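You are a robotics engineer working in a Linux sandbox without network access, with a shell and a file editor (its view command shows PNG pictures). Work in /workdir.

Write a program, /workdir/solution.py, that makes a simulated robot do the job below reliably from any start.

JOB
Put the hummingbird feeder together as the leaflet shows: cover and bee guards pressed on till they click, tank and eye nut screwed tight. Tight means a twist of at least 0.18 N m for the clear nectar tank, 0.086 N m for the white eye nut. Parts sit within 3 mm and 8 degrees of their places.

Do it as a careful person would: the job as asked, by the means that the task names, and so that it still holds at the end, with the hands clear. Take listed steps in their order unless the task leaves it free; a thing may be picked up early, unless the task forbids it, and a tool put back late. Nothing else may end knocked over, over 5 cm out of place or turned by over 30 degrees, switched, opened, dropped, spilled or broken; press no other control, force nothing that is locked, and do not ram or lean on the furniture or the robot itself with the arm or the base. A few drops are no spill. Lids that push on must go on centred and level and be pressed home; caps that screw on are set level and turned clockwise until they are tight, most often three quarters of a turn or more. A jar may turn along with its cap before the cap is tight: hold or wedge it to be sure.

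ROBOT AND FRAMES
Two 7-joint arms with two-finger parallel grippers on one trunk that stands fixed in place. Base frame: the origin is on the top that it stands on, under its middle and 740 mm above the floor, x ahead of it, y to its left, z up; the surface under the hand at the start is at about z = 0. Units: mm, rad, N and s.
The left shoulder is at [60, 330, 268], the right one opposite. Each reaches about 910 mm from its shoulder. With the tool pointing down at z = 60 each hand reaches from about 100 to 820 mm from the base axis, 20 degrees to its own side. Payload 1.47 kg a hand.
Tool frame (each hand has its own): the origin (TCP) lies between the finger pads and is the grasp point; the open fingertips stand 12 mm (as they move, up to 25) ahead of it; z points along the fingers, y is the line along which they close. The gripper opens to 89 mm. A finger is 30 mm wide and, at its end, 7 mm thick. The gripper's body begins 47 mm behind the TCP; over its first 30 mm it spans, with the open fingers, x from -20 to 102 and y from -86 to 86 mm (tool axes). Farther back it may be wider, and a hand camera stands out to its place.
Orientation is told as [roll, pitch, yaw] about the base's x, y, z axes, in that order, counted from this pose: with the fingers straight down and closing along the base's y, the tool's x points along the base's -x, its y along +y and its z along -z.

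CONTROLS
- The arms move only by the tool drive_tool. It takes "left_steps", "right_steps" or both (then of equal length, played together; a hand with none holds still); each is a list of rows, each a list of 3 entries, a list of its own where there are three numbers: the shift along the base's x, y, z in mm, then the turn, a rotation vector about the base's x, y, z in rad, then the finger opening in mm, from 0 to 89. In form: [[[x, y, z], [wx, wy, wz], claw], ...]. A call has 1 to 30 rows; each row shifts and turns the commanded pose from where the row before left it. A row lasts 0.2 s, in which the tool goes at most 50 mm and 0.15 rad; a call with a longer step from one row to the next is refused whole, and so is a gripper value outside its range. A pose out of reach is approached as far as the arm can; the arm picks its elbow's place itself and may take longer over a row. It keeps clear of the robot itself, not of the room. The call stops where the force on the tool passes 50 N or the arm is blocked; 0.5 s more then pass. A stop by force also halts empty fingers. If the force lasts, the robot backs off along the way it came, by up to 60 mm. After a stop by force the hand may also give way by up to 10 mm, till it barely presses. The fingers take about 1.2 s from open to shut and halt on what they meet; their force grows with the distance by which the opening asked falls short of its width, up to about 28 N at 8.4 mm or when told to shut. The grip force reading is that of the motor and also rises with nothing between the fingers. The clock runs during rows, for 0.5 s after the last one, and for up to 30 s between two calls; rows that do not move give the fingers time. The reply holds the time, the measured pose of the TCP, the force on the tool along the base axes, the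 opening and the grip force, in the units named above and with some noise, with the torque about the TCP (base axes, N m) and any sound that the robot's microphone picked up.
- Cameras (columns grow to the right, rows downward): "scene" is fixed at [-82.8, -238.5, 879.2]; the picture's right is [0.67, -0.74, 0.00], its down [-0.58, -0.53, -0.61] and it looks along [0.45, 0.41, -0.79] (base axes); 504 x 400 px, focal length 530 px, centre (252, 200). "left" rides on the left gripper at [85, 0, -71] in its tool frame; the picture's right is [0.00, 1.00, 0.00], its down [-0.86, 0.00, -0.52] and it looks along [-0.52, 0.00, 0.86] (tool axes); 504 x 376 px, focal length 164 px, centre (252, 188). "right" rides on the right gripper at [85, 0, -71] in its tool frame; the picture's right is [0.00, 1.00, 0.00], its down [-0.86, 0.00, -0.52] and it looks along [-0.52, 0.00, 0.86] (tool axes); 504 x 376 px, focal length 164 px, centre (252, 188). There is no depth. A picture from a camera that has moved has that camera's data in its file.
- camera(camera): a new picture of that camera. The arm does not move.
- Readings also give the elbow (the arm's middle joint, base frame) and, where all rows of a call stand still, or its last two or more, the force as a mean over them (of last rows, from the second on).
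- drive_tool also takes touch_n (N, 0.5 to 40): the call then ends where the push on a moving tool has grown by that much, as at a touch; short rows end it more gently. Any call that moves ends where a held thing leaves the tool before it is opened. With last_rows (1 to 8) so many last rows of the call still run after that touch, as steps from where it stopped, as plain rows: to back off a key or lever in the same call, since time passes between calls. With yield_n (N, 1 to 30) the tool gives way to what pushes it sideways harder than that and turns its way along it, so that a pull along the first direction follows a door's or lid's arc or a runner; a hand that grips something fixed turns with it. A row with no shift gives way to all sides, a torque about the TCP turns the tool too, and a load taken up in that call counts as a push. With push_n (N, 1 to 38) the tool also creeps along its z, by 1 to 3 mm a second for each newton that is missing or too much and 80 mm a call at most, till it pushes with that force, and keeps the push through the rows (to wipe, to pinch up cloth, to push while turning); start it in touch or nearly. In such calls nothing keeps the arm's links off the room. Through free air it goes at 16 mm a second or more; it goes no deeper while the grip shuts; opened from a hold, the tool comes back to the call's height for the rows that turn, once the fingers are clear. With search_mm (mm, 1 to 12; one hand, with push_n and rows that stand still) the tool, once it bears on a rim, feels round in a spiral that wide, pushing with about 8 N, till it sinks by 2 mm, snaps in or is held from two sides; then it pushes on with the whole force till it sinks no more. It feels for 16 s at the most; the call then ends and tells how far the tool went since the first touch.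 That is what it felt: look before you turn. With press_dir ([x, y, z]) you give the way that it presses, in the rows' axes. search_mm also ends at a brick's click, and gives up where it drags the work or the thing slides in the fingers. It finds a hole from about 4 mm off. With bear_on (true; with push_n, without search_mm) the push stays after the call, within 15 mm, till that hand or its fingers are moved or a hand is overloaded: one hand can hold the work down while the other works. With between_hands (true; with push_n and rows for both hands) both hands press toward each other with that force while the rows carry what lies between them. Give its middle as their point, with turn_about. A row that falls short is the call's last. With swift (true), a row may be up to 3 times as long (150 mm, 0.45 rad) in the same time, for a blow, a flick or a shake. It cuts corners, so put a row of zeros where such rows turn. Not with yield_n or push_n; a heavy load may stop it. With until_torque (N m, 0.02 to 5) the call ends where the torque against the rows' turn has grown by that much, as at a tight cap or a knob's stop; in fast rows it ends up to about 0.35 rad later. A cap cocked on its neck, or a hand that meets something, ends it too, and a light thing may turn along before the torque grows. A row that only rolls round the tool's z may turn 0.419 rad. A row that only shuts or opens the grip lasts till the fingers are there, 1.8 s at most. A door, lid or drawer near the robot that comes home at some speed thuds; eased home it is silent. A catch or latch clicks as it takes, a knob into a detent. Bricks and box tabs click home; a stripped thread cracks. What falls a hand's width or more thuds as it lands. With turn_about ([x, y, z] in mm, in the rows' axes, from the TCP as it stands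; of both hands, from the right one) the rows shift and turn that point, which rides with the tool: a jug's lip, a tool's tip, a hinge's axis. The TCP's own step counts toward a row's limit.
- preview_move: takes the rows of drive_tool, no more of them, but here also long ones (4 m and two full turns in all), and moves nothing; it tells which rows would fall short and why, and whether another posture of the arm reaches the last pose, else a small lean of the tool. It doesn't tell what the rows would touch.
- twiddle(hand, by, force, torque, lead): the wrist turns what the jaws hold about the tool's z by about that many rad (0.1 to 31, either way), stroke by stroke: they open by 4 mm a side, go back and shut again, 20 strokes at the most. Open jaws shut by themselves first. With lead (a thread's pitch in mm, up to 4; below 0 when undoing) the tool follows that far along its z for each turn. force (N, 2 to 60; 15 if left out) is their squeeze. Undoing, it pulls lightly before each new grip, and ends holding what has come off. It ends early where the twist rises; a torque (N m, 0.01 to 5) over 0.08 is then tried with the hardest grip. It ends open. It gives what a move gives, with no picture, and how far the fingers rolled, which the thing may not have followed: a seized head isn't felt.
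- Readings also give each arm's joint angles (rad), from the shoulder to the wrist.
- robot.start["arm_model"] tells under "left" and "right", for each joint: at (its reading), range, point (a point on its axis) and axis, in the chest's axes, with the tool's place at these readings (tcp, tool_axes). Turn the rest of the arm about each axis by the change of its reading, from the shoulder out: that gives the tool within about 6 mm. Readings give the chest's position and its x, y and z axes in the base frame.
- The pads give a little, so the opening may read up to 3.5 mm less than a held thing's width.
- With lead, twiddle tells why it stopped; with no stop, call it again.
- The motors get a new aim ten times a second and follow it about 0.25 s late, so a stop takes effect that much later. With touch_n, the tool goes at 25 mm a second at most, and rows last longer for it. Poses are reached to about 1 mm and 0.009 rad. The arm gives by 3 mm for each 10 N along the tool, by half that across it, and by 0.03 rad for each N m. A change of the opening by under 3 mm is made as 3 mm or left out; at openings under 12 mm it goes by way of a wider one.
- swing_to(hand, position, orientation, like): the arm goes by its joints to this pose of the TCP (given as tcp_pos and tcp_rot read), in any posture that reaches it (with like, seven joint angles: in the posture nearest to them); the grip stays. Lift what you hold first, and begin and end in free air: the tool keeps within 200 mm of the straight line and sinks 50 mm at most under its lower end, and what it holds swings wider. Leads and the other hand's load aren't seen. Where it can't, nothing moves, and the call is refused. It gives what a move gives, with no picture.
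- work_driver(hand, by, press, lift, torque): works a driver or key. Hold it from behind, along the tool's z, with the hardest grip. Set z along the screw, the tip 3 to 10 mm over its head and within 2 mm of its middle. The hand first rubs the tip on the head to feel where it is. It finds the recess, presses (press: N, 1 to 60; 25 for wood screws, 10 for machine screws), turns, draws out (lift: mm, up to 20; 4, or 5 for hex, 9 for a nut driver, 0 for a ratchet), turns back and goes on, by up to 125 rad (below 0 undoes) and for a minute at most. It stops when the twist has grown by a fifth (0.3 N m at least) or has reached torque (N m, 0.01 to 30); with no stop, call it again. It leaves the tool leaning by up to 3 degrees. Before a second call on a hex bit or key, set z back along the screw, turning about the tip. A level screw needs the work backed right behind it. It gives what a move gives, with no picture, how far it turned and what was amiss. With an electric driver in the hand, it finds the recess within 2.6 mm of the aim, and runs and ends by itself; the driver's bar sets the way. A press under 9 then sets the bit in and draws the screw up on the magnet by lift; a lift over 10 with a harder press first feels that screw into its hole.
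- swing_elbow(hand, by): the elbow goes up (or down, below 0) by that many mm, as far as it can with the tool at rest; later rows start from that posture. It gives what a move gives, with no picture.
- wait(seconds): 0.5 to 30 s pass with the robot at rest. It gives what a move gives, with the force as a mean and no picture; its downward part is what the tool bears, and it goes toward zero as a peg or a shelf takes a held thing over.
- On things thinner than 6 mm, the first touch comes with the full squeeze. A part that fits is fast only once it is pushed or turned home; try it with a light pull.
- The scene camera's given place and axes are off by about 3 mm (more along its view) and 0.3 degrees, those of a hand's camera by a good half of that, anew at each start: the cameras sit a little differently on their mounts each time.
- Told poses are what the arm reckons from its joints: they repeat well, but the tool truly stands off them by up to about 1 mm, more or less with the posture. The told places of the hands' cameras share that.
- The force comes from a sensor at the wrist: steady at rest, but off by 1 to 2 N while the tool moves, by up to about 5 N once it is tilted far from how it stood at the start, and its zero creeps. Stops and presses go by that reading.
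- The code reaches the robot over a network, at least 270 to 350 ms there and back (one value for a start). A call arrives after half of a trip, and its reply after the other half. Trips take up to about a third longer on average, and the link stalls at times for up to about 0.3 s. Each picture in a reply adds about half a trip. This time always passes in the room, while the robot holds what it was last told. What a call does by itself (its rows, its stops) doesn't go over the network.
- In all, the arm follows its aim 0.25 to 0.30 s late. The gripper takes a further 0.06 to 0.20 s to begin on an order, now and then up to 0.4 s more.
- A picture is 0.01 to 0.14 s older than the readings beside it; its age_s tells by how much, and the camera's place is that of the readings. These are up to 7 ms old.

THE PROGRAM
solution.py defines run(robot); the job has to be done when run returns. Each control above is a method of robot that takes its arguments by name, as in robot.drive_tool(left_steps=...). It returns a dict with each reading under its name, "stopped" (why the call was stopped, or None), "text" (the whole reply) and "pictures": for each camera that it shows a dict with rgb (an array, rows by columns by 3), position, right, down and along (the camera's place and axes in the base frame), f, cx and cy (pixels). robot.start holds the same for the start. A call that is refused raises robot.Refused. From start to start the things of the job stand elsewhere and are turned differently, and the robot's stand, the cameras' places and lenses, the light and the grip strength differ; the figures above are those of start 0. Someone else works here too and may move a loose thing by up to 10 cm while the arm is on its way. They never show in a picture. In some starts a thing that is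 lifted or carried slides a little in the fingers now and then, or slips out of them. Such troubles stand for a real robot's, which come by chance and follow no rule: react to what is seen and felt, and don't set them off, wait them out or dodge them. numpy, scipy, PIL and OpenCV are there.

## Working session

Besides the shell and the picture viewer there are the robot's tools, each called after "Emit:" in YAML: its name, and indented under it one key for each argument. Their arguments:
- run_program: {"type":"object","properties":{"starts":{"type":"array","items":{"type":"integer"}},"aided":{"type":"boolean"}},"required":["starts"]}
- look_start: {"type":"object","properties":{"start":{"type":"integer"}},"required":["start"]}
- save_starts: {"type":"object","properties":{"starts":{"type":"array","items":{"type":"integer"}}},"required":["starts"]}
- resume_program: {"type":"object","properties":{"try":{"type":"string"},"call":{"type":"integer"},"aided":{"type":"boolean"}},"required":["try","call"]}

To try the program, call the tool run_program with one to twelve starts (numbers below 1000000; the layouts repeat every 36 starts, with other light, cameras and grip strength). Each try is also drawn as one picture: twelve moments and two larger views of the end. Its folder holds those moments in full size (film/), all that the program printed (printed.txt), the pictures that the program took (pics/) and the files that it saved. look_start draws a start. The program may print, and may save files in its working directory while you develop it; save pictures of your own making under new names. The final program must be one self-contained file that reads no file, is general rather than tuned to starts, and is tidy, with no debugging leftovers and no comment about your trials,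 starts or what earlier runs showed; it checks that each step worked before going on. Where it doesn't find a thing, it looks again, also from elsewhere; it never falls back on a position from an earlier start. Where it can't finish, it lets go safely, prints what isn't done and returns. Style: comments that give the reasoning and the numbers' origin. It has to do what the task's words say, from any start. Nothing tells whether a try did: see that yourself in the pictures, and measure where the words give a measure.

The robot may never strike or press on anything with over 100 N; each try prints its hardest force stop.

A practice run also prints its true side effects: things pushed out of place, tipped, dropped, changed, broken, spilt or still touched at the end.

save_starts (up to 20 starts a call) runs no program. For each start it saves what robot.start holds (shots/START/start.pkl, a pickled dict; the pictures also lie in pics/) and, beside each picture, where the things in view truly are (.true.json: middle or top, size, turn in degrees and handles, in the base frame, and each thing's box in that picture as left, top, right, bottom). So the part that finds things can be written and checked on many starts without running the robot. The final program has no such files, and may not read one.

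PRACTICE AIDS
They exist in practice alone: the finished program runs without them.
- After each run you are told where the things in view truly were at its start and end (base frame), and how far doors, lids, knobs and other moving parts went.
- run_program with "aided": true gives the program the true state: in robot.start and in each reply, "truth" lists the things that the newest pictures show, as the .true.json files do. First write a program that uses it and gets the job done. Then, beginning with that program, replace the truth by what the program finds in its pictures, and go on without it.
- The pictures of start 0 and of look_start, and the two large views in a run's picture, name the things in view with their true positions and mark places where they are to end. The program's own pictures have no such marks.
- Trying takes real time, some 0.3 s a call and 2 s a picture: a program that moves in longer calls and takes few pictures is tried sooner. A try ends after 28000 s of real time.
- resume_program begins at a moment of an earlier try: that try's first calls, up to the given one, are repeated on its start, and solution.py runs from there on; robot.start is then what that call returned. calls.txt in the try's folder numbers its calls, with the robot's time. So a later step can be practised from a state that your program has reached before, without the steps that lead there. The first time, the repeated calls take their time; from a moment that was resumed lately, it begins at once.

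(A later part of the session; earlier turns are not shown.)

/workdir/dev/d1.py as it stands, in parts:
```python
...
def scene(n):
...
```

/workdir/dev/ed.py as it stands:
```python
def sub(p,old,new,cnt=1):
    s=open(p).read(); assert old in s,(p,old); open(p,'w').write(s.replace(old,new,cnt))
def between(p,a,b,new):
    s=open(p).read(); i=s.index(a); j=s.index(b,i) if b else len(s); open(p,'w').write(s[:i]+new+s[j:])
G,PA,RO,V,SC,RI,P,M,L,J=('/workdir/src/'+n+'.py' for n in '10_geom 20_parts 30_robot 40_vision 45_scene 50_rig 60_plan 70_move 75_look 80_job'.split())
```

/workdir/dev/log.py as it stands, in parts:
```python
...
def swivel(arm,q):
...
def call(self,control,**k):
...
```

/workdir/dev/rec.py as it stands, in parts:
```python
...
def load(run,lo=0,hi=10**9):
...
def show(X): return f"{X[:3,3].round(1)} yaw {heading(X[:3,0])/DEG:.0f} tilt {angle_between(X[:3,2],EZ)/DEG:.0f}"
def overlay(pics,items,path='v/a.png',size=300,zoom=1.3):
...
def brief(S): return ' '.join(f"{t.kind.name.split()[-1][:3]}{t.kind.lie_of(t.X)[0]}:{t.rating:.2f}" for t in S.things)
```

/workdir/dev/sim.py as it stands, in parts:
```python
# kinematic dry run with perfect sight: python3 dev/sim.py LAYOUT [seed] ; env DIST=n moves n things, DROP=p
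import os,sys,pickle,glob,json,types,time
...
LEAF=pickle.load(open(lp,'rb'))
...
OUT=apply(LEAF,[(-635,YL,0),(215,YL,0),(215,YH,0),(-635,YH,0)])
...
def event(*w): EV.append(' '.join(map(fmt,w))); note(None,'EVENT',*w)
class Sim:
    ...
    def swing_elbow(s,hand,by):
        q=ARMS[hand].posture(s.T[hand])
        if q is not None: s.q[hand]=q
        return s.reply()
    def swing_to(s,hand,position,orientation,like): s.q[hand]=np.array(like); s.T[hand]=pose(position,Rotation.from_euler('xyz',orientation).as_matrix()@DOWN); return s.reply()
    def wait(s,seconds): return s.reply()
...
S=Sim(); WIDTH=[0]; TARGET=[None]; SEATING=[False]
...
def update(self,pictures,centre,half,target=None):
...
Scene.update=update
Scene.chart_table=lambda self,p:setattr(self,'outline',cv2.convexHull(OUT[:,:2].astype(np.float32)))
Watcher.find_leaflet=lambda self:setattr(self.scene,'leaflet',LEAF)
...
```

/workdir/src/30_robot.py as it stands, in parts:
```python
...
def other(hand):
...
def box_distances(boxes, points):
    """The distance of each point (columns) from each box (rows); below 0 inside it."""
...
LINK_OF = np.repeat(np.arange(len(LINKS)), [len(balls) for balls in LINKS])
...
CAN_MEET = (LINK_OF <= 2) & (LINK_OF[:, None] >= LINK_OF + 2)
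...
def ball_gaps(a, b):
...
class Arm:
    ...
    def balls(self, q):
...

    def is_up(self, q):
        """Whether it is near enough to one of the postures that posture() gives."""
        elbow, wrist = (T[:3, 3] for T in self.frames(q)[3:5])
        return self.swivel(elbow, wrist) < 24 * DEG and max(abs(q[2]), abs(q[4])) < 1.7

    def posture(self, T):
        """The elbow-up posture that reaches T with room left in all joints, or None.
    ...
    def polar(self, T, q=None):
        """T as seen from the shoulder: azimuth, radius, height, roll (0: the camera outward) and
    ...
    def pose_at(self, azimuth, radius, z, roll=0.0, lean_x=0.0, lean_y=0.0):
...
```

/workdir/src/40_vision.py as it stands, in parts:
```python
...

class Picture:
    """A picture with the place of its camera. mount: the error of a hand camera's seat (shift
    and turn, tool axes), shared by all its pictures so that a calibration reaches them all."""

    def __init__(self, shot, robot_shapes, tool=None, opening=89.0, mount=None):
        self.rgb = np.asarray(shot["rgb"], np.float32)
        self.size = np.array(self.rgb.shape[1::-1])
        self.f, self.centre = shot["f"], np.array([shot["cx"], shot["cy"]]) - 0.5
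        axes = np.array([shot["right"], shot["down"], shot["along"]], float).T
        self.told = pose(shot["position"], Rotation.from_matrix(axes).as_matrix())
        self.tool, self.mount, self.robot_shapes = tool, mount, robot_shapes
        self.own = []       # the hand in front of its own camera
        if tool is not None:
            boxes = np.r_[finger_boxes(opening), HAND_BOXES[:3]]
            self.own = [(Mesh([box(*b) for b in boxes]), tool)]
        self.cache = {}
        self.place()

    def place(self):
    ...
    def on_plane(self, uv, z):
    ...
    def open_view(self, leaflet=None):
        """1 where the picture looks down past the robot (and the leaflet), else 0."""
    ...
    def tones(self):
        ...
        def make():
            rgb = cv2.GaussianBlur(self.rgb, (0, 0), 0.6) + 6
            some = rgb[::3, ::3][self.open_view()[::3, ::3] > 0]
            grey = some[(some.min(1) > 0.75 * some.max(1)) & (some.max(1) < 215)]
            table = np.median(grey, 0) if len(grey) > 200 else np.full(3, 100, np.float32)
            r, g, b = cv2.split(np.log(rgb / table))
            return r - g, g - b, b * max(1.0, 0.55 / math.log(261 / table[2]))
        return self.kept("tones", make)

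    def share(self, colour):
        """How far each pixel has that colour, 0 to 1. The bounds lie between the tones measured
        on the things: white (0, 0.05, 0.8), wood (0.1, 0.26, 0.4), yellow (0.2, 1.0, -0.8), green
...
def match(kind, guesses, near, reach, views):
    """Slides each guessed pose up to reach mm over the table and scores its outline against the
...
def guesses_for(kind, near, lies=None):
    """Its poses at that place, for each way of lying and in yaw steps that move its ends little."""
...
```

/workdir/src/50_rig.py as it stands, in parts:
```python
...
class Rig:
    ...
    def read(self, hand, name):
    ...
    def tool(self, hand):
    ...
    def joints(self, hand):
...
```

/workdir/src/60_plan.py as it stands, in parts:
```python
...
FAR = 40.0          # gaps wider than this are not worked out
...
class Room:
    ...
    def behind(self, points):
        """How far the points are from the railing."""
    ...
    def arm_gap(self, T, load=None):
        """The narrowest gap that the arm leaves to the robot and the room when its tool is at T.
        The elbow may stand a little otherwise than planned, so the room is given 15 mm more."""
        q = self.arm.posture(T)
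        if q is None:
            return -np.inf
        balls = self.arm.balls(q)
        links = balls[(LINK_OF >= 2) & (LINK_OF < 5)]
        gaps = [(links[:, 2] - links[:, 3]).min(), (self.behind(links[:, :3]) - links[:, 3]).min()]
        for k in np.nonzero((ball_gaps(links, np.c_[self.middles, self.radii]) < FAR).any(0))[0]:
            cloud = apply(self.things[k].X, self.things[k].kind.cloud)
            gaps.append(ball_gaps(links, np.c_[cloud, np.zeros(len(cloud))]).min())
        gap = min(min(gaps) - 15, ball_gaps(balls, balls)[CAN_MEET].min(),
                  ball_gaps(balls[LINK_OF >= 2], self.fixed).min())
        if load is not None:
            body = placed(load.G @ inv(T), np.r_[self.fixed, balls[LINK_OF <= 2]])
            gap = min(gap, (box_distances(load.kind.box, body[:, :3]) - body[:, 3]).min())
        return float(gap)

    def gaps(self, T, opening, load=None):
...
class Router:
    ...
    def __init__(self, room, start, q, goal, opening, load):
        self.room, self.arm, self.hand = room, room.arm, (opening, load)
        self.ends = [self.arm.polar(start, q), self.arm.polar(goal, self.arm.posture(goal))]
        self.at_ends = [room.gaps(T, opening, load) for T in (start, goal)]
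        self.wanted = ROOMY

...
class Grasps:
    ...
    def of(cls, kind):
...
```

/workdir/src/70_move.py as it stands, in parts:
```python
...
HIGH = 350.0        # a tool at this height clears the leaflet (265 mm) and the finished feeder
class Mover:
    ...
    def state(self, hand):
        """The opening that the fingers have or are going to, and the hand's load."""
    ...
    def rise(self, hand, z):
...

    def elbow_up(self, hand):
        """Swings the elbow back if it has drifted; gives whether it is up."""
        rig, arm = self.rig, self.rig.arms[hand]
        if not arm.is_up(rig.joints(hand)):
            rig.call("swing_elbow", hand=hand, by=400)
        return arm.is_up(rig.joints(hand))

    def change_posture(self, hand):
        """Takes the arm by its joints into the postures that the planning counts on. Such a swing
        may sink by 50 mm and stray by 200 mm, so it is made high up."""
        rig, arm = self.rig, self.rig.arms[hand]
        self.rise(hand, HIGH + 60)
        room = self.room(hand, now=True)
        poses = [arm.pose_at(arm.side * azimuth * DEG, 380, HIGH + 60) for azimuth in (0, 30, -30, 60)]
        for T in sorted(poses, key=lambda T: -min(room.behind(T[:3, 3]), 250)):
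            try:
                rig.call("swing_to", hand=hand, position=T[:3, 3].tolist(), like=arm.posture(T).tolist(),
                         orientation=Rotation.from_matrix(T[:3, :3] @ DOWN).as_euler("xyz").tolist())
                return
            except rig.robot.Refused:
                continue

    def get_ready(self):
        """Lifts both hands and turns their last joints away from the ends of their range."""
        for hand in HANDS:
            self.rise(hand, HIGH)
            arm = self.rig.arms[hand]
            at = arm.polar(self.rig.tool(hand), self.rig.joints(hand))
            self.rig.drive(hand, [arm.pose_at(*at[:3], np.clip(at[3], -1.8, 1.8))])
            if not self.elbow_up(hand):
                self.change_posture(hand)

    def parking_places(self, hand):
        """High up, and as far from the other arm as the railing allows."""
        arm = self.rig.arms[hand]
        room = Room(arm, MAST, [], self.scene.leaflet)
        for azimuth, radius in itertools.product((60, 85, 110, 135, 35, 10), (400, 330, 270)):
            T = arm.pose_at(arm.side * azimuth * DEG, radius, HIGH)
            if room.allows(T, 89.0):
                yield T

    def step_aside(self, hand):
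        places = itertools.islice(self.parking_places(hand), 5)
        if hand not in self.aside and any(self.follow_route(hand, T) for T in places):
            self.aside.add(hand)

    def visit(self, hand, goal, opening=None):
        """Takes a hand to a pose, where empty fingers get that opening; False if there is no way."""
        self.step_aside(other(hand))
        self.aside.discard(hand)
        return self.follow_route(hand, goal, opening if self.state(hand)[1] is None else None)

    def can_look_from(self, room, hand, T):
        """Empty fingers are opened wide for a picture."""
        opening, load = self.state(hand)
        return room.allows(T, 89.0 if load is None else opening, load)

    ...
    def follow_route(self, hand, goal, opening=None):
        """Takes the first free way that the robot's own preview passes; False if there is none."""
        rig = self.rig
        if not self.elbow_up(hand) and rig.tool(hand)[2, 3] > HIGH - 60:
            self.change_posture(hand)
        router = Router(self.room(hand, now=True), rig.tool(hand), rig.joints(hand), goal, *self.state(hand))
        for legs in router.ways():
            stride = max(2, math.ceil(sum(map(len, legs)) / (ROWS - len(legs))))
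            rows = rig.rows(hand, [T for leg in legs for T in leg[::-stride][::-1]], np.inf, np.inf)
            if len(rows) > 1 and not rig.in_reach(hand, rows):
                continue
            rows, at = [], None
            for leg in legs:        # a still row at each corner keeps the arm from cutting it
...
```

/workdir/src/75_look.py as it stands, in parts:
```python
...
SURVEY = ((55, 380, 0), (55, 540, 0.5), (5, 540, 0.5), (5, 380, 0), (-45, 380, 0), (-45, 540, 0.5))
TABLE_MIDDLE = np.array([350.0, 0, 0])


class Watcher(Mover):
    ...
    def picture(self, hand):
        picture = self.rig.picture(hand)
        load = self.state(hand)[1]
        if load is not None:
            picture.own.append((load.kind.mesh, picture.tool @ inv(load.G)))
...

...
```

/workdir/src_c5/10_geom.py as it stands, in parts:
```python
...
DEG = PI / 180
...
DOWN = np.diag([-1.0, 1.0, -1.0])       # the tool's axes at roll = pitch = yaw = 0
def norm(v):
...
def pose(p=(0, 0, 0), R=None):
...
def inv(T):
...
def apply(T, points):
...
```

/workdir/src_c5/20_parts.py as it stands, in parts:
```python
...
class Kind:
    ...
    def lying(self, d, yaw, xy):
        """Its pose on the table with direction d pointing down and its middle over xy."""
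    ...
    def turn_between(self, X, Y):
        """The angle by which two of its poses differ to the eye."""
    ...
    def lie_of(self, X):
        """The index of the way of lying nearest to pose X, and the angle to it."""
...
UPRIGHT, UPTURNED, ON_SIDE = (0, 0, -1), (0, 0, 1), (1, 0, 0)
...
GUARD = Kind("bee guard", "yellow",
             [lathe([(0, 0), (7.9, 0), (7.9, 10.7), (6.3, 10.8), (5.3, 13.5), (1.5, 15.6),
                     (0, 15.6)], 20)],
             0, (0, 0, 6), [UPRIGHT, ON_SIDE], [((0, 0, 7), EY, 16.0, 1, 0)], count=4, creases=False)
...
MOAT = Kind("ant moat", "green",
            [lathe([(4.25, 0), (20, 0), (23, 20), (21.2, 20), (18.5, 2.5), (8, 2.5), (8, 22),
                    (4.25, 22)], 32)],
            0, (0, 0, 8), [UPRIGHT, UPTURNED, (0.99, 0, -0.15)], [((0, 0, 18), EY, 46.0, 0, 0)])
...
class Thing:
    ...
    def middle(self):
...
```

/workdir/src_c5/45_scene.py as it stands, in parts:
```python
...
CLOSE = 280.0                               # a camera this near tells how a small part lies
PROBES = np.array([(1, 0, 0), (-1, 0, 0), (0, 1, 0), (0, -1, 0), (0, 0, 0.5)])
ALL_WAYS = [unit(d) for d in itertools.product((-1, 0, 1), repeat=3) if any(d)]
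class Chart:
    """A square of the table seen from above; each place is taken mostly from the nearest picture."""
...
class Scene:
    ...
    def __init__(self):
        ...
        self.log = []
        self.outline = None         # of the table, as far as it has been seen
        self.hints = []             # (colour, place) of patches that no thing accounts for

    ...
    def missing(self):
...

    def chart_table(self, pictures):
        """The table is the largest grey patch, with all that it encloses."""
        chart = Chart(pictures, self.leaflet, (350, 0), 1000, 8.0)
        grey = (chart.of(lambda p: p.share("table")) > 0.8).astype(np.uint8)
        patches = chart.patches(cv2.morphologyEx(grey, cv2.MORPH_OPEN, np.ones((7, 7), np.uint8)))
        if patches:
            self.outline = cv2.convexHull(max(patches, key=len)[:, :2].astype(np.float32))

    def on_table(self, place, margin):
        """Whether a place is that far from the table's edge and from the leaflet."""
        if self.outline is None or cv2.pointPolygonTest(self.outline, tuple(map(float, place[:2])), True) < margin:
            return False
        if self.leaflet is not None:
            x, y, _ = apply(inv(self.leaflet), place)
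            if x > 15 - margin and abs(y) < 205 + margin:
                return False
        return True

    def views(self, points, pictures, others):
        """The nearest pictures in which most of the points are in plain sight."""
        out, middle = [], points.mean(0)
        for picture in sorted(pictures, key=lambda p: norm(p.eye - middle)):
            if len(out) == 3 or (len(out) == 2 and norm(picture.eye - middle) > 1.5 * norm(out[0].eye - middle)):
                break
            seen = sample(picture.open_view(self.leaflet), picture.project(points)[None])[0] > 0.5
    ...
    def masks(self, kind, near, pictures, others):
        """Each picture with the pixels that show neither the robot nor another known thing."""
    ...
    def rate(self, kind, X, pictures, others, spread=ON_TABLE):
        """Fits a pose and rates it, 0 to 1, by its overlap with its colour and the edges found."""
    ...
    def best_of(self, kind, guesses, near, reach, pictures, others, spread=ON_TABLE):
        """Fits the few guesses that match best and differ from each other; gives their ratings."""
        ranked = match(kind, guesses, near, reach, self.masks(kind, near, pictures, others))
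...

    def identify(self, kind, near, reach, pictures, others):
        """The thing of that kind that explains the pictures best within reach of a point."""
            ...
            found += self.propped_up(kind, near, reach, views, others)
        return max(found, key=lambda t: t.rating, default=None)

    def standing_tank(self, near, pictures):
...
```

```bash
cd /workdir && cat > /tmp/e.py <<'E'
exec(open('dev/ed.py').read())
sub(V,'''class Picture:
''','''class Table:
    """The table's top: a rectangle with corners low and high in the level frame X."""

    def __init__(self, X, low, high):
        self.X, self.low, self.high = X, low, high

    def inside(self, points):
        """How far the points lie inside its edge."""
        xy = apply(inv(self.X), points)[..., :2]
        return np.minimum(xy - self.low, self.high - xy).min(-1)


class Picture:
''')
sub(V,'''        self.cache = {}
        self.place()
''','''        self.table, self.cache = None, {}
        self.place()
''')
between(V,"            some = rgb[::3, ::3]","            r, g, b = cv2.split",'''            some = rgb[::3, ::3]
            grey = ((some.min(2) > 0.75 * some.max(2)) & (some.max(2) < 215)
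                    & (self.open_view()[::3, ::3] > 0))
            if self.table is not None:      # other tables stand near by, and some are greyish too
                uv = np.stack(np.meshgrid(*(np.arange(0, n, 3) for n in self.size)), -1)
                ours = grey & (self.table.inside(self.on_plane(uv, 0)) > 0)
                grey = ours if ours.sum() > 200 else grey
            table = np.median(some[grey], 0) if grey.sum() > 200 else np.full(3, 100, np.float32)
''')
sub(SC,"        self.outline = None         # of the table, as far as it has been seen\n","        self.table = None\n")
between(SC,"    def chart_table(self, pictures):","        if self.leaflet is not None:\n            x, y, _",'''    def chart_table(self, pictures):
        """The leaflet stands square on the table. From the place before it, the table goes on in
        each direction till there is a row with hardly any grey in it."""
        X = pose(TABLE_MIDDLE) if self.leaflet is None else self.leaflet @ pose((-250, 0, 0))
        for _ in range(2):      # the second time the pictures know which grey is the table's
            chart = Chart(pictures, self.leaflet, X[:3, 3], 1200, 10.0)
            grey = chart.of(lambda p: p.share("table")) > 0.6
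            xy = apply(inv(X), chart.places)[..., :2]
            low, high = np.full(2, -250.0), np.full(2, 250.0)
            for k in (1, 0):
                band = (xy[..., 1 - k] > low[1 - k]) & (xy[..., 1 - k] < high[1 - k])
                rows = np.round(xy[..., k][band] / 12).astype(int) + 150
                bare = np.nonzero(np.bincount(rows, grey[band], 301) <= 0.15 * np.bincount(rows, None, 301))[0]
                low[k], high[k] = 12 * (bare[bare < 150].max() - 149), 12 * (bare[bare >= 150].min() - 151)
            self.table = Table(X, low, high)
            for picture in pictures:
                picture.table = self.table
                picture.cache = {key: image for key, image in picture.cache.items() if key[0] == "open"}

    def on_table(self, place, margin):
        """Whether a place is that far from the table's edge and from the leaflet."""
        if self.table.inside(place) < margin:
            return False
''')
sub(L,"TABLE_MIDDLE = np.array([350.0, 0, 0])\n","")
sub(SC,"PROBES = ","TABLE_MIDDLE = np.array([350.0, 0, 0])      # of what the two arms reach\nPROBES = ")
sub(L,"        picture = self.rig.picture(hand)\n","        picture = self.rig.picture(hand)\n        picture.table = self.scene.table\n")
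sub('dev/sim.py',"setattr(self,'outline',cv2.convexHull(OUT[:,:2].astype(np.float32)))","setattr(self,'table',Table(LEAF,np.array([-635,YL]),np.array([215,YH])))")
E
python3 /tmp/e.py; cat > /tmp/t.py <<'E'
exec(open('dev/rec.py').read())
for run in ('028_start5','028_start1','028_start7','028_start10','028_start12','028_start14'):
    w,P=load(run,0,46); pics=list(P.values()); S=w.scene
    S.chart_table(pics); S.update(pics,TABLE_MIDDLE,900); print(run,S.table.low,S.table.high,S.table.high-S.table.low,[k.name for k in S.missing()],brief(S))
E
python3 /tmp/t.py; grep -n "bee guard" runs/028_start7/notes.txt | cut -c1-150 | head -24; cat /tmp/sim/all_0.txt
```

```text
028_start5 [-372. -672.] [468. 720.] [ 840. 1392.] [] blo0:0.64 bar0:0.54 hat0:0.84 bas0:0.75 cov0:0.73 tan1:0.78 flo0:0.73 nut1:0.73 flo0:0.69 flo1:0.69 flo1:0.66 per0:0.70 per0:0.63 moa1:0.60 per0:0.59 per0:0.57 gua0:0.69 gua0:0.66 gua1:0.60 gua1:0.48
028_start1 [-408. -624.] [456. 768.] [ 864. 1392.] [] bar0:0.81 blo0:0.61 hat0:0.93 bas0:0.85 cov0:0.79 flo0:0.85 flo0:0.81 flo0:0.80 flo1:0.79 nut1:0.76 tan1:0.62 per0:0.62 per0:0.62 moa0:0.60 per0:0.58 per0:0.52 gua0:0.74 gua1:0.71 gua1:0.67 gua1:0.63
028_start7 [-396. -636.] [468. 768.] [ 864. 1404.] [] blo0:0.67 bar0:0.62 hat0:0.94 bas0:0.83 cov0:0.80 flo0:0.76 tan1:0.74 nut1:0.74 flo0:0.73 flo0:0.71 flo0:0.71 moa0:0.70 per0:0.66 per0:0.65 per0:0.65 per0:0.58 gua0:0.70 gua0:0.70 gua1:0.62 gua1:0.50
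028_start10 [-408. -624.] [372. 612.] [ 780. 1236.] [] bar0:0.81 blo0:0.52 cov0:0.90 hat0:0.88 bas0:0.56 tan1:0.59 flo0:0.55 nut1:0.50 flo0:0.50 flo0:0.49 flo0:0.38 moa0:0.77 per0:0.62 per3:0.45 per0:0.45 per0:0.45 gua1:0.62 gua1:0.52 gua1:0.49 gua1:0.45
028_start12 [-360. -564.] [480. 816.] [ 840. 1380.] ['ant moat'] bar0:0.69 blo0:0.55 hat0:0.82 bas0:0.71 cov0:0.62 flo0:0.78 flo0:0.78 flo0:0.78 nut1:0.74 flo0:0.68 tan1:0.50 per0:0.67 per0:0.65 per0:0.55 per0:0.50 gua1:0.69 gua0:0.66 gua0:0.47 gua1:0.34
028_start14 [-408. -564.] [492. 804.] [ 900. 1368.] [] bar0:0.79 blo0:0.59 hat0:0.74 cov0:0.67 bas0:0.64 tan1:0.78 flo0:0.77 flo0:0.75 flo0:0.72 nut1:0.56 flo0:0.52 per0:0.63 per0:0.61 per0:0.43 moa2:0.42 per0:0.41 gua1:0.76 gua0:0.69 gua1:0.62 gua1:0.59
94:#341 434s ===== bee guard try 1
95:#341 438s plan bee guard [320.2  -0.5   7.3] yaw 167.2 tilt 89.9 right Spot cost 3.71 w 16.0 lean 0>58 to [278. 116.   4.]
96:#346 444s inspect bee guard True [320.4  -0.1   3.3] yaw 152.8 tilt 89.3 (0.83, 0.85, 2) 19
97:#346 444s plan bee guard [320.4  -0.1   3.3] yaw 152.8 tilt 89.3 None
98:#346 444s TROUBLE there is no way to take the bee guard
99:#346 444s ===== bee guard try 2
100:#346 445s plan bee guard [391.9 105.2  -0.4] yaw 25.8 tilt 0.3 right Seat cost 0.85 w 16.0 lean 0>0 to [505. -56.  39.]
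101:#351 450s inspect bee guard True [391.7 105.2  -0.3] yaw 25.5 tilt 0.2 (0.88, 0.99, 2) 19
102:#351 451s plan bee guard [391.7 105.2  -0.3] yaw 25.5 tilt 0.2 right Seat cost 0.85 w 16.0 lean 0>0 to [505. -56.  39.]
103:#362 465s held bee guard [-3.96 -0.25  3.93] [ 0.05 -0.93  0.02] moved 0.61 found 0.73 0.77
105:#364 471s touch bee guard [0.04 0.37 5.08]
110:#374 536s seated bee guard [-0.89 -0.45 -2.74] 1.92 0.74 0.72
111:#374 536s ===== bee guard try 1
112:#374 538s plan bee guard [ 259.8 -109.9    0.2] yaw 2.9 tilt 0.2 right Seat cost 0.86 w 16.0 lean 0>0 to [410. -54.  39.]
113:#379 542s inspect bee guard True [ 259.8 -110.1    0.3] yaw -4.9 tilt 0.2 (0.86, 0.99, 2) 19
114:#379 544s plan bee guard [ 259.8 -110.1    0.3] yaw -4.9 tilt 0.2 right Seat cost 0.86 w 16.0 lean 0>0 to [410. -54.  39.]
115:#390 558s held bee guard [-3.88 -0.29  4.46] [0.58 1.47 0.15] moved 0.63 found 0.74 0.85
117:#396 570s touch bee guard [ 0.79 -0.04  1.67]
121:#404 586s seated bee guard [ 0.54 -0.03  2.43] 3.51 0.98 0.81
122:#404 586s ===== bee guard try 1
123:#404 588s plan bee guard [ 153.1 -274.8    8.1] yaw 68.6 tilt 90.0 right Spot cost 5.25 w 16.0 lean 52>8 to [302. 123.   4.]
124:#414 600s inspect bee guard True [ 156.4 -273.6   -0.7] yaw 3.0 tilt 0.4 (0.85, 0.95, 2) 19
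125:#414 602s plan bee guard [ 156.4 -273.6   -0.7] yaw 3.0 tilt 0.4 left Spot cost 3.87 w 16.0 lean 22>22 to [260. -60.   0.]
126:#424 631s inspect bee guard True [ 154.8 -272.5    2.7] yaw 17.6 tilt 0.3 (0.76, 1.0, 2) 19
12 0 DONE 688 calls 75s aside 2 | [] []
10 0 FAILED perch 351 calls 86s aside 1 | [] ["the left hand can't get at the perch"]
5 0 DONE 638 calls 60s aside 2 | [] []
6 0 DONE 662 calls 88s aside 2 | [] []
```

```bash
cd /workdir && cat > /tmp/t.py <<'E'
exec(open('dev/rec.py').read())
w,P=load('028_start7',340,346); pics=list(P.values()); S=w.scene
near=np.array([320.4,0,8]); views=pics
rows=[]
for lie in (0,1):
    gs=guesses_for(GUARD,near,[GUARD.lies[lie]])
    R=S.best_of(GUARD,gs,near,10,views,[])
    for t in R: print(lie,show(t.X),t.marks,round(t.rating,2), match(GUARD,gs,near,10,S.masks(GUARD,near,views,[]))[0][0])
    t=max(R,key=lambda t:t.rating); rows.append(overlay(pics,[(GUARD,t.X)],None,zoom=.8))
cv2.imwrite('v/a.png',np.concatenate(rows,1))
print([p.eye for p in pics])
w,P=load('028_start12',0,46); pics=list(P.values()); S=w.scene
S.chart_table(pics); S.update(pics,TABLE_MIDDLE,900); print(S.hints,[(t.kind.name,t.middle.round(),t.marks) for t in S.log if t.kind is MOAT])
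E
python3 /tmp/t.py; grep -h moat shots/12/pics/*.true.json -A8 | tr -d ' \n' | cut -c1-100; echo; tail -12 /tmp/sim/10_0/notes.txt | cut -c1-150
```

```text
0 [312.9   5.    2.3] yaw 2 tilt 1 (0.85, 0.94, 3) 0.8 0.8164525032043457
1 [319.1   6.3   8.4] yaw 32 tilt 90 (0.83, 0.76, 3) 0.63 0.826190710067749
1 [314.4  11.7   9. ] yaw 88 tilt 90 (0.82, 0.65, 3) 0.53 0.826190710067749
1 [317.7   9.8   8.7] yaw 51 tilt 90 (0.83, 0.66, 3) 0.55 0.826190710067749
1 [315.8  -0.8   8. ] yaw 68 tilt 90 (0.82, 0.59, 3) 0.48 0.826190710067749
[array([431.7,  25.4, 172.2]), array([314.7,   4.4, 141.4]), array([243.6,  51.2, 141.2])]
[('green', array([357.05, -34.42,  10.  ]))] [('ant moat', array([ 453., -654.,   23.]), (0.33, 0.39, 3)), ('ant moat', array([ 340., -560.,   19.]), (0.32, 0.42, 3)), ('ant moat', array([ 479., -413.,   18.]), (0.37, 0.39, 3)), ('ant moat', array([ 324., -259.,   22.]), (0.33, 0.42, 3)), ('ant moat', array([352., -28.,  20.]), (0.38, 0.5, 3)), ('ant moat', array([352., -28.,  20.]), (0.38, 0.5, 3))]
{"time_s":0.0,"things":[{"name":"feederbasin","centre":[452.0,-209.0,12.0],"size":[124.0,124.0,24.0]

#286 74s ===== perch try 6
#286 76s plan perch [307.9  87.1  12. ] yaw -30.0 tilt 20.8 right Spot cost 0.41 w 13.0 lean 2>2 to [308.  87.  12.]
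#291 76s inspect perch True [307.8  87.1  11.7] yaw -30.0 tilt 20.1  19
#291 77s plan perch [307.8  87.1  11.7] yaw -30.0 tilt 20.1 right Spot cost 0.41 w 13.0 lean 2>2 to [308.  87.  12.]
#307 78s ===== perch try 7
#307 79s plan perch [307.8  87.   12. ] yaw -30.0 tilt 20.8 right Spot cost 0.41 w 13.0 lean 2>2 to [308.  87.  12.]
#312 79s inspect perch True [307.7  87.1  11.7] yaw -30.0 tilt 20.1  19
#312 81s plan perch [307.7  87.1  11.7] yaw -30.0 tilt 20.1 right Spot cost 0.41 w 13.0 lean 2>2 to [308.  87.  12.]
#329 81s ===== perch try 8
#329 83s plan perch [307.8  87.1  12. ] yaw -30.0 tilt 20.8 right Spot cost 0.41 w 13.0 lean 2>2 to [308.  87.  12.]
#334 83s inspect perch True [307.8  87.1  11.7] yaw -30.0 tilt 20.1  19
#334 86s plan perch [307.8  87.1  11.7] yaw -30.0 tilt 20.1 right Spot cost 0.41 w 13.0 lean 2>2 to [308.  87.  12.]
```

View /workdir/v/a.png

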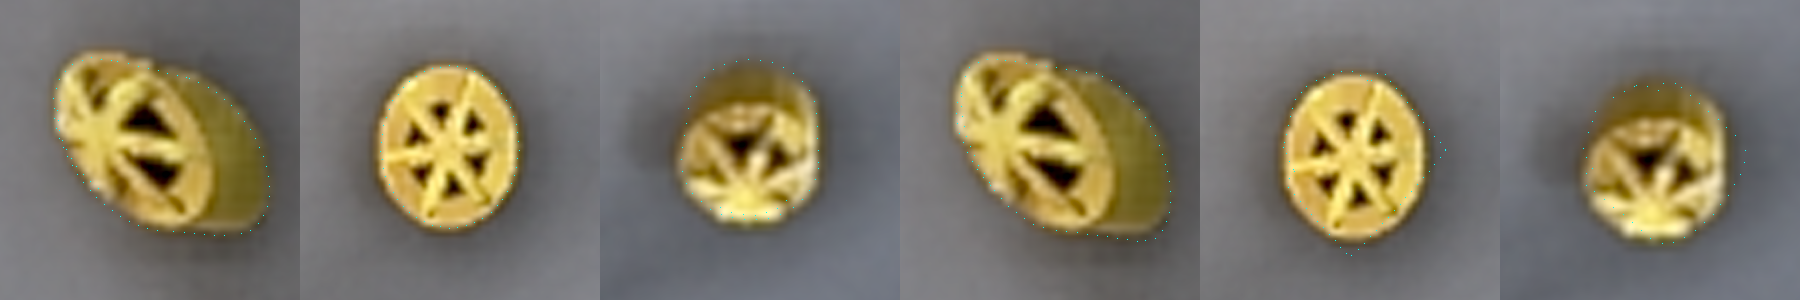

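```bash
cd /workdir && cat > /tmp/e.py <<'E'
exec(open('dev/ed.py').read())
between(SC,'        """Fits the few guesses that match best','    def identify(','''        """Fits the best matching guess for each way of lying, and the next best others that
        differ from those; gives their ratings."""
        ranked = match(kind, guesses, near, reach, self.masks(kind, near, pictures, others))
        good = [X for score, X in ranked if score >= max(0.25, 0.8 * ranked[0][0])]
        tried = list({kind.lie_of(X)[0]: X for X in good[::-1]}.values())
        for X in good:
            if len(tried) < 4 and all(kind.turn_between(X, Y) > 0.4 for Y in tried):
                tried.append(X)
        return [self.rate(kind, X, pictures, others, spread) for X in tried]

''')
sub(SC,'''        return max(found, key=lambda t: t.rating, default=None)
''','''        # From afar, where they can't be told apart, the usual way of lying is the likelier.
        return max(found, key=lambda t: t.rating + 0.1 * (t.range > CLOSE and kind.lie_of(t.X)[0] == 0),
                   default=None)
''')
E
python3 /tmp/e.py; cat > /tmp/t.py <<'E'
exec(open('dev/rec.py').read())
for run in ('028_start5','028_start12','028_start14'):
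    w,P=load(run,0,46); pics=list(P.values()); S=w.scene
    S.chart_table(pics); S.update(pics,TABLE_MIDDLE,900); print(run,[k.name for k in S.missing()],brief(S))
E
python3 /tmp/t.py; grep "plan\|TROUB" /tmp/sim/10_0/notes.txt | cut -c1-150 | uniq -f2 | head -24; cat /tmp/sim/all_0.txt
```

```text
028_start5 [] blo0:0.64 bar0:0.54 hat0:0.84 bas0:0.75 cov0:0.73 tan1:0.78 flo0:0.73 nut1:0.73 flo0:0.69 flo0:0.68 flo0:0.62 per0:0.70 per0:0.63 per0:0.59 moa0:0.58 per0:0.57 gua0:0.69 gua0:0.66 gua0:0.59 gua0:0.51
028_start12 ['ant moat'] bar0:0.69 blo0:0.55 hat0:0.82 bas0:0.71 cov0:0.62 flo0:0.78 flo0:0.78 flo0:0.78 nut1:0.74 flo0:0.68 tan1:0.50 per0:0.67 per0:0.65 per0:0.55 per0:0.50 gua0:0.66 gua0:0.63 gua0:0.47 gua0:0.32
028_start14 [] bar0:0.79 blo0:0.59 hat0:0.74 cov0:0.67 bas0:0.64 tan1:0.78 flo0:0.77 flo0:0.75 flo0:0.72 flo0:0.52 nut0:0.51 per0:0.63 per0:0.61 per0:0.43 per0:0.41 moa0:0.39 gua0:0.69 gua0:0.68 gua0:0.63 gua1:0.59
#23 2s plan cover [815.  45.   0.] yaw 180.0 tilt 0.0 left Seat cost 3.64 w 42.0 lean 30>30 to [556.  48.  16.]
#38 3s plan cover [815.  45.   0.] yaw 180.0 tilt 0.0 left Seat cost 3.34 w 42.0 lean 30>30 to [556.  48.  16.]
#65 10s plan perch [394.1  31.6   8.1] yaw 33.5 tilt 90.0 right Spot cost 5.21 w 5.2 lean 49>31 to [313.  68.  16.]
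#92 36s plan perch [440.5 -91.9  12.1] yaw 58.0 tilt 20.8 right Spot cost 2.22 w 13.0 lean 13>13 to [260. -14.  12.]
#122 46s plan perch [313.6  67.5  11.7] yaw 63.0 tilt 20.1 left Seat cost 3.70 w 13.0 lean 28>8 to [604. 105.  28.]
#128 47s plan perch [313.6  67.5  11.7] yaw 63.0 tilt 20.1 left Seat cost 3.50 w 13.0 lean 28>8 to [604. 105.  28.]
#132 47s TROUBLE the left hand can't get at the perch
#132 48s plan perch [313.6  67.5  11.7] yaw 63.0 tilt 20.1 left Seat cost 5.03 w 13.0 lean 43>23 to [604. 105.  28.]
#161 53s plan perch [260.  -14.1  11.7] yaw 90.0 tilt 20.1 right Spot cost 0.83 w 13.0 lean 20>21 to [332.  73.  12.]
#191 61s plan perch [332.2  72.9  12.1] yaw 150.0 tilt 20.8 right Spot cost 0.43 w 13.0 lean 6>6 to [308.  87.  12.]
#196 63s plan perch [332.2  72.9  11.7] yaw 150.0 tilt 20.1 right Spot cost 0.43 w 13.0 lean 5>6 to [308.  87.  12.]
#219 65s plan perch [307.8  87.   12.1] yaw -30.0 tilt 20.8 right Spot cost 0.41 w 13.0 lean 2>2 to [308.  87.  12.]
#224 67s plan perch [307.8  87.1  11.7] yaw -30.0 tilt 20.1 right Spot cost 0.41 w 13.0 lean 2>2 to [308.  87.  12.]
#241 69s plan perch [307.8  87.   12.1] yaw -30.0 tilt 20.8 right Spot cost 0.41 w 13.0 lean 2>2 to [308.  87.  12.]
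#246 70s plan perch [307.8  87.   11.7] yaw -30.0 tilt 20.1 right Spot cost 0.41 w 13.0 lean 2>2 to [308.  87.  12.]
#263 72s plan perch [307.8  87.   12.1] yaw -30.0 tilt 20.8 right Spot cost 0.41 w 13.0 lean 2>2 to [308.  87.  12.]
#268 74s plan perch [307.7  87.   11.7] yaw -30.0 tilt 20.1 right Spot cost 0.41 w 13.0 lean 2>2 to [308.  87.  12.]
#286 76s plan perch [307.9  87.1  12. ] yaw -30.0 tilt 20.8 right Spot cost 0.41 w 13.0 lean 2>2 to [308.  87.  12.]
#291 77s plan perch [307.8  87.1  11.7] yaw -30.0 tilt 20.1 right Spot cost 0.41 w 13.0 lean 2>2 to [308.  87.  12.]
#307 79s plan perch [307.8  87.   12. ] yaw -30.0 tilt 20.8 right Spot cost 0.41 w 13.0 lean 2>2 to [308.  87.  12.]
#312 81s plan perch [307.7  87.1  11.7] yaw -30.0 tilt 20.1 right Spot cost 0.41 w 13.0 lean 2>2 to [308.  87.  12.]
#329 83s plan perch [307.8  87.1  12. ] yaw -30.0 tilt 20.8 right Spot cost 0.41 w 13.0 lean 2>2 to [308.  87.  12.]
#334 86s plan perch [307.8  87.1  11.7] yaw -30.0 tilt 20.1 right Spot cost 0.41 w 13.0 lean 2>2 to [308.  87.  12.]
12 0 DONE 688 calls 75s aside 2 | [] []
10 0 FAILED perch 351 calls 86s aside 1 | [] ["the left hand can't get at the perch"]
5 0 DONE 638 calls 60s aside 2 | [] []
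6 0 DONE 662 calls 88s aside 2 | [] []
7 0 DONE 631 calls 92s aside 2 | [] []
11 0 DONE 650 calls 90s aside 2 | ['SHORT 478 would fall short row 16 joint', 'SHORT 479 would fall short row 1 joint'] ['the right hand did not arrive (out of reach)']
```

```bash
cd /workdir && NB=1 X='
print(show(LEAF),[ (h,[T[:3,3].round() for T in b.parking_places(h)]) for h in HANDS])
arm=ARMS["right"]; room=Room(arm,MAST,[],LEAF); print(room.behind(arm.shoulder))
for az in (60,35,10,-15,-40,-70): print(az,[(r,z,room.gaps(arm.pose_at(-az*DEG,r,z),89).round().tolist()) for r in (400,330,270) for z in (350,450)])
' python3 dev/sim.py 10 2>&1 | tail -8; sed -n '/^#4[67][0-9]/,/^480/p' /tmp/sim/11_0/log.txt | cut -c1-150 | tail -14
```

```text
[ 536.  -229.8    0.1] yaw -90.4 tilt 0.1 [('left', [array([260., 677., 350.]), array([225., 616., 350.]), array([195., 564., 350.]), array([ 95., 729., 350.]), array([ 89., 659., 350.]), array([ 84., 599., 350.]), array([-77., 706., 350.]), array([-53., 640., 350.]), array([-32., 584., 350.]), array([-223.,  613.,  350.]), array([-173.,  563.,  350.]), array([-131.,  521.,  350.]), array([388., 560., 350.]), array([330., 519., 350.]), array([281., 485., 350.]), array([454., 400., 350.]), array([385., 387., 350.]), array([326., 377., 350.])]), ('right', [])]
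136.78651504680303
60 [(400, 350, [-10.0, -10.0]), (400, 450, [-10.0, -10.0]), (330, 350, [-10.0, -10.0]), (330, 450, [-10.0, -10.0]), (270, 350, [-10.0, -10.0]), (270, 450, [-10.0, -10.0])]
35 [(400, 350, [-10.0, -10.0]), (400, 450, [-10.0, -10.0]), (330, 350, [-10.0, -10.0]), (330, 450, [-10.0, -10.0]), (270, 350, [-10.0, -10.0]), (270, 450, [-10.0, -10.0])]
10 [(400, 350, [-10.0, -10.0]), (400, 450, [-10.0, -10.0]), (330, 350, [-10.0, -7.0]), (330, 450, [-10.0, -7.0]), (270, 350, [-4.0, 3.0]), (270, 450, [-4.0, 3.0])]
-15 [(400, 350, [40.0, -10.0]), (400, 450, [40.0, -8.0]), (330, 350, [40.0, -10.0]), (330, 450, [40.0, -10.0]), (270, 350, [40.0, -10.0]), (270, 450, [40.0, -10.0])]
-40 [(400, 350, [40.0, -10.0]), (400, 450, [40.0, -10.0]), (330, 350, [40.0, -10.0]), (330, 450, [40.0, -10.0]), (270, 350, [40.0, -10.0]), (270, 450, [40.0, -10.0])]
-70 [(400, 350, [40.0, -10.0]), (400, 450, [40.0, -6.0]), (330, 350, [40.0, -10.0]), (330, 450, [40.0, -10.0]), (270, 350, [40.0, -10.0]), (270, 450, [40.0, -10.0])]
472 pre r ['would fall short row 5 joint']
473 pre r ['would fall short row 7 joint']
474 pre r ['would fall short row 10 joint']
475 pre r ['would fall short row 10 joint']
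476 pre r ['would fall short row 7 joint']
477 pre r 
#477 74s EVENT SHORT 478 would fall short row 16 joint
478 dri r 30  p [337.4, -9.3, 178.0] r [-0.02  0.5  -2.35] F [0, 0, 0] Tz 0 op 66.0 sw 1 q7 -2.984 ['']
#478 74s EVENT SHORT 479 would fall short row 1 joint
479 dri r 5  p [337.4, -9.3, 178.0] r [-0.02  0.5  -2.35] F [0, 0, 0] Tz 0 op 66.0 sw 1 q7 -2.984 ['']
#479 74s TROUBLE the right hand did not arrive (out of reach)
#479 74s ===== tank try 3
#479 74s plan tank [ 460. -120.    0.] yaw 15.0 tilt 0.0 right Seat cost 1.13 w 54.0 lean 0>0 to [340.  78.  28.]
480 swi r 0 {'by': 400} p [337.4, -9.3, 178.0] r [-0.02  0.5  -2.35] F [0, 0, 0] Tz 0 op 66.0 sw 0 q7 0.105 ['']
```

```bash
cd /workdir && cat > /tmp/e.py <<'E'
exec(open('dev/ed.py').read())
between(P,"        links = balls[(LINK_OF >= 2)","        if load is not None:\n            body",'''        links = balls[(LINK_OF >= 2) & (LINK_OF < 5)][2:]       # the first two sit on the shoulder
        gaps = [(links[:, 2] - links[:, 3]).min() - 15, (self.behind(links[:, :3]) - links[:, 3]).min(),
                ball_gaps(balls, balls)[CAN_MEET].min(), ball_gaps(balls[LINK_OF >= 2], self.fixed).min()]
        for k in np.nonzero((ball_gaps(links, np.c_[self.middles, self.radii]) < FAR + 15).any(0))[0]:
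            cloud = apply(self.things[k].X, self.things[k].kind.cloud)
            gaps.append(ball_gaps(links, np.c_[cloud, np.zeros(len(cloud))]).min() - 15)
''')
sub(P,"""            gap = min(gap, (box_distances(load.kind.box, body[:, :3]) - body[:, 3]).min())
        return float(gap)
""","""            gaps.append((box_distances(load.kind.box, body[:, :3]) - body[:, 3]).min())
        return float(min(gaps))
""")
sub(P,"so the room is given 15 mm more.","so things are given 15 mm more.")
sub(P,"""        self.ends = [self.arm.polar(start, q), self.arm.polar(goal, self.arm.posture(goal))]
""","""        self.ends = [self.arm.polar(T, q if planned is None else planned)
                     for T, planned in ((T, self.arm.posture(T)) for T in (start, goal))]
""")
sub(RO,'''    def is_up(self, q):
        """Whether it is near enough to one of the postures that posture() gives."""''','''    def is_up(self, q, within):
        """Whether it is in one of the postures that posture() gives, but for so much swivel."""''')
sub(RO,"< 24 * DEG and max(abs(q[2]), abs(q[4])) < 1.7","< within and max(abs(q[2]), abs(q[4])) < 1.9")
between(M,"    def elbow_up(self, hand):","    def get_ready(self):",'''    def elbow_up(self, hand):
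        rig = self.rig
        if not rig.arms[hand].is_up(rig.joints(hand), 24 * DEG):
            rig.call("swing_elbow", hand=hand, by=400)

    def right_posture(self, hand):
        """Brings the arm into the postures that the planning counts on, by its joints if need be.
        Such a swing may sink by 50 mm and stray by 200 mm, so it is made high up."""
        rig, arm = self.rig, self.rig.arms[hand]
        self.elbow_up(hand)
        if arm.is_up(rig.joints(hand), 45 * DEG):
            return
        azimuth, radius, _, roll, *_ = arm.polar(rig.tool(hand))
        if not self.follow_route(hand, arm.pose_at(azimuth, np.clip(radius, 330, 550), HIGH + 90, roll)):
            self.rise(hand, HIGH + 90)
        room = self.room(hand, now=True)
        poses = [arm.pose_at(arm.side * a * DEG, 380, HIGH + 90) for a in (0, 30, -30, 60)]
        for T in sorted(poses, key=lambda T: -min(room.behind(T[:3, 3]), 250)):
            try:
                rig.call("swing_to", hand=hand, position=T[:3, 3].tolist(), like=arm.posture(T).tolist(),
                         orientation=Rotation.from_matrix(T[:3, :3] @ DOWN).as_euler("xyz").tolist())
                return
            except rig.robot.Refused:
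                continue

''')
sub(M,"""            if not self.elbow_up(hand):
                self.change_posture(hand)
""","""            self.right_posture(hand)
""")
sub(M,"(60, 85, 110, 135, 35, 10)","(60, 85, 110, 135, 35, 15, 0, -15)")
between(M,"    def step_aside(self, hand):","    def can_look_from(",'''    def step_aside(self, hand):
        if hand not in self.aside:
            self.right_posture(hand)
            if any(self.follow_route(hand, T) for T in itertools.islice(self.parking_places(hand), 5)):
                self.aside.add(hand)

    def visit(self, hand, goal, opening=None):
        """Takes a hand to a pose, where empty fingers get that opening; False if there is no way."""
        self.step_aside(other(hand))
        self.aside.discard(hand)
        self.right_posture(hand)
        return self.follow_route(hand, goal, opening if self.state(hand)[1] is None else None)

''')
sub(M,"""        if not self.elbow_up(hand) and rig.tool(hand)[2, 3] > HIGH - 60:
            self.change_posture(hand)
""","")
sub('dev/sim.py',"        if q is not None: s.q[hand]=q\n","        if q is not None and abs(q[4]-s.q[hand][4])<1.7: s.q[hand]=q\n")
sub('dev/sim.py',"    def swing_to(s,hand,position,orientation,like): ","    def swing_to(s,hand,position,orientation,like): event('swing',NC[0]); ")
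E
python3 /tmp/e.py; sleep 120; cat /tmp/sim/all_0.txt | tail -n +7; cat > /tmp/t.py <<'E'
exec(open('dev/rec.py').read())
w,P=load('028_start12',0,46); pics=list(P.values()); S=w.scene
S.chart_table(pics); near=np.array([357,-34,10.]); views=S.views(near+10*PROBES,pics,[])
X=MOAT.lying(UPRIGHT and MOAT.lies[0],0,near)
print([(p.eye,norm(p.eye-near)) for p in views],[round(s,2) for s,_ in match(MOAT,guesses_for(MOAT,near),near,20,S.masks(MOAT,near,views,[]))][:6], match(MOAT,[X],near,20,S.masks(MOAT,near,views,[])))
a=overlay(views,[(MOAT,X)],None,zoom=2)
for p in views: p.rgb=np.repeat(p.share('green')[...,None]*255,3,2)
cv2.imwrite('v/a.png',np.concatenate([a,overlay(views,[(MOAT,X)],None,zoom=2)],1))
E
python3 /tmp/t.py
```

```text
14 0 DONE 568 calls 79s aside 2 | ['SHORT 420 would fall short row 10 self'] ['the left hand did not arrive (out of reach)']
17 0 DONE 715 calls 56s aside 2 | [] ["the right hand can't get a view", "the right hand can't get a view"]
15 0 DONE 756 calls 101s aside 2 | [] ["the left hand can't get a view", "the left hand can't get a view", "the left hand can't get a view"]
33 0 DONE 561 calls 46s aside 2 | ['swing 415'] []
18 0 DONE 626 calls 63s aside 2 | [] []
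[(array([388.6,  -0.5, 370. ]), 362.93361651960544), (array([388.7,   0.3, 370. ]), 363.01705194108996), (array([471.2, -81. , 402.8]), 411.75536426378227)] [0.4, 0.39, 0.39, 0.39, 0.38, 0.38] [(0.38405945897102356, array([[  1.  ,   0.  ,   0.  , 359.06],
       [  0.  ,   1.  ,   0.  , -34.  ],
       [  0.  ,   0.  ,   1.  ,   0.  ],
       [  0.  ,   0.  ,   0.  ,   1.  ]]))]
```

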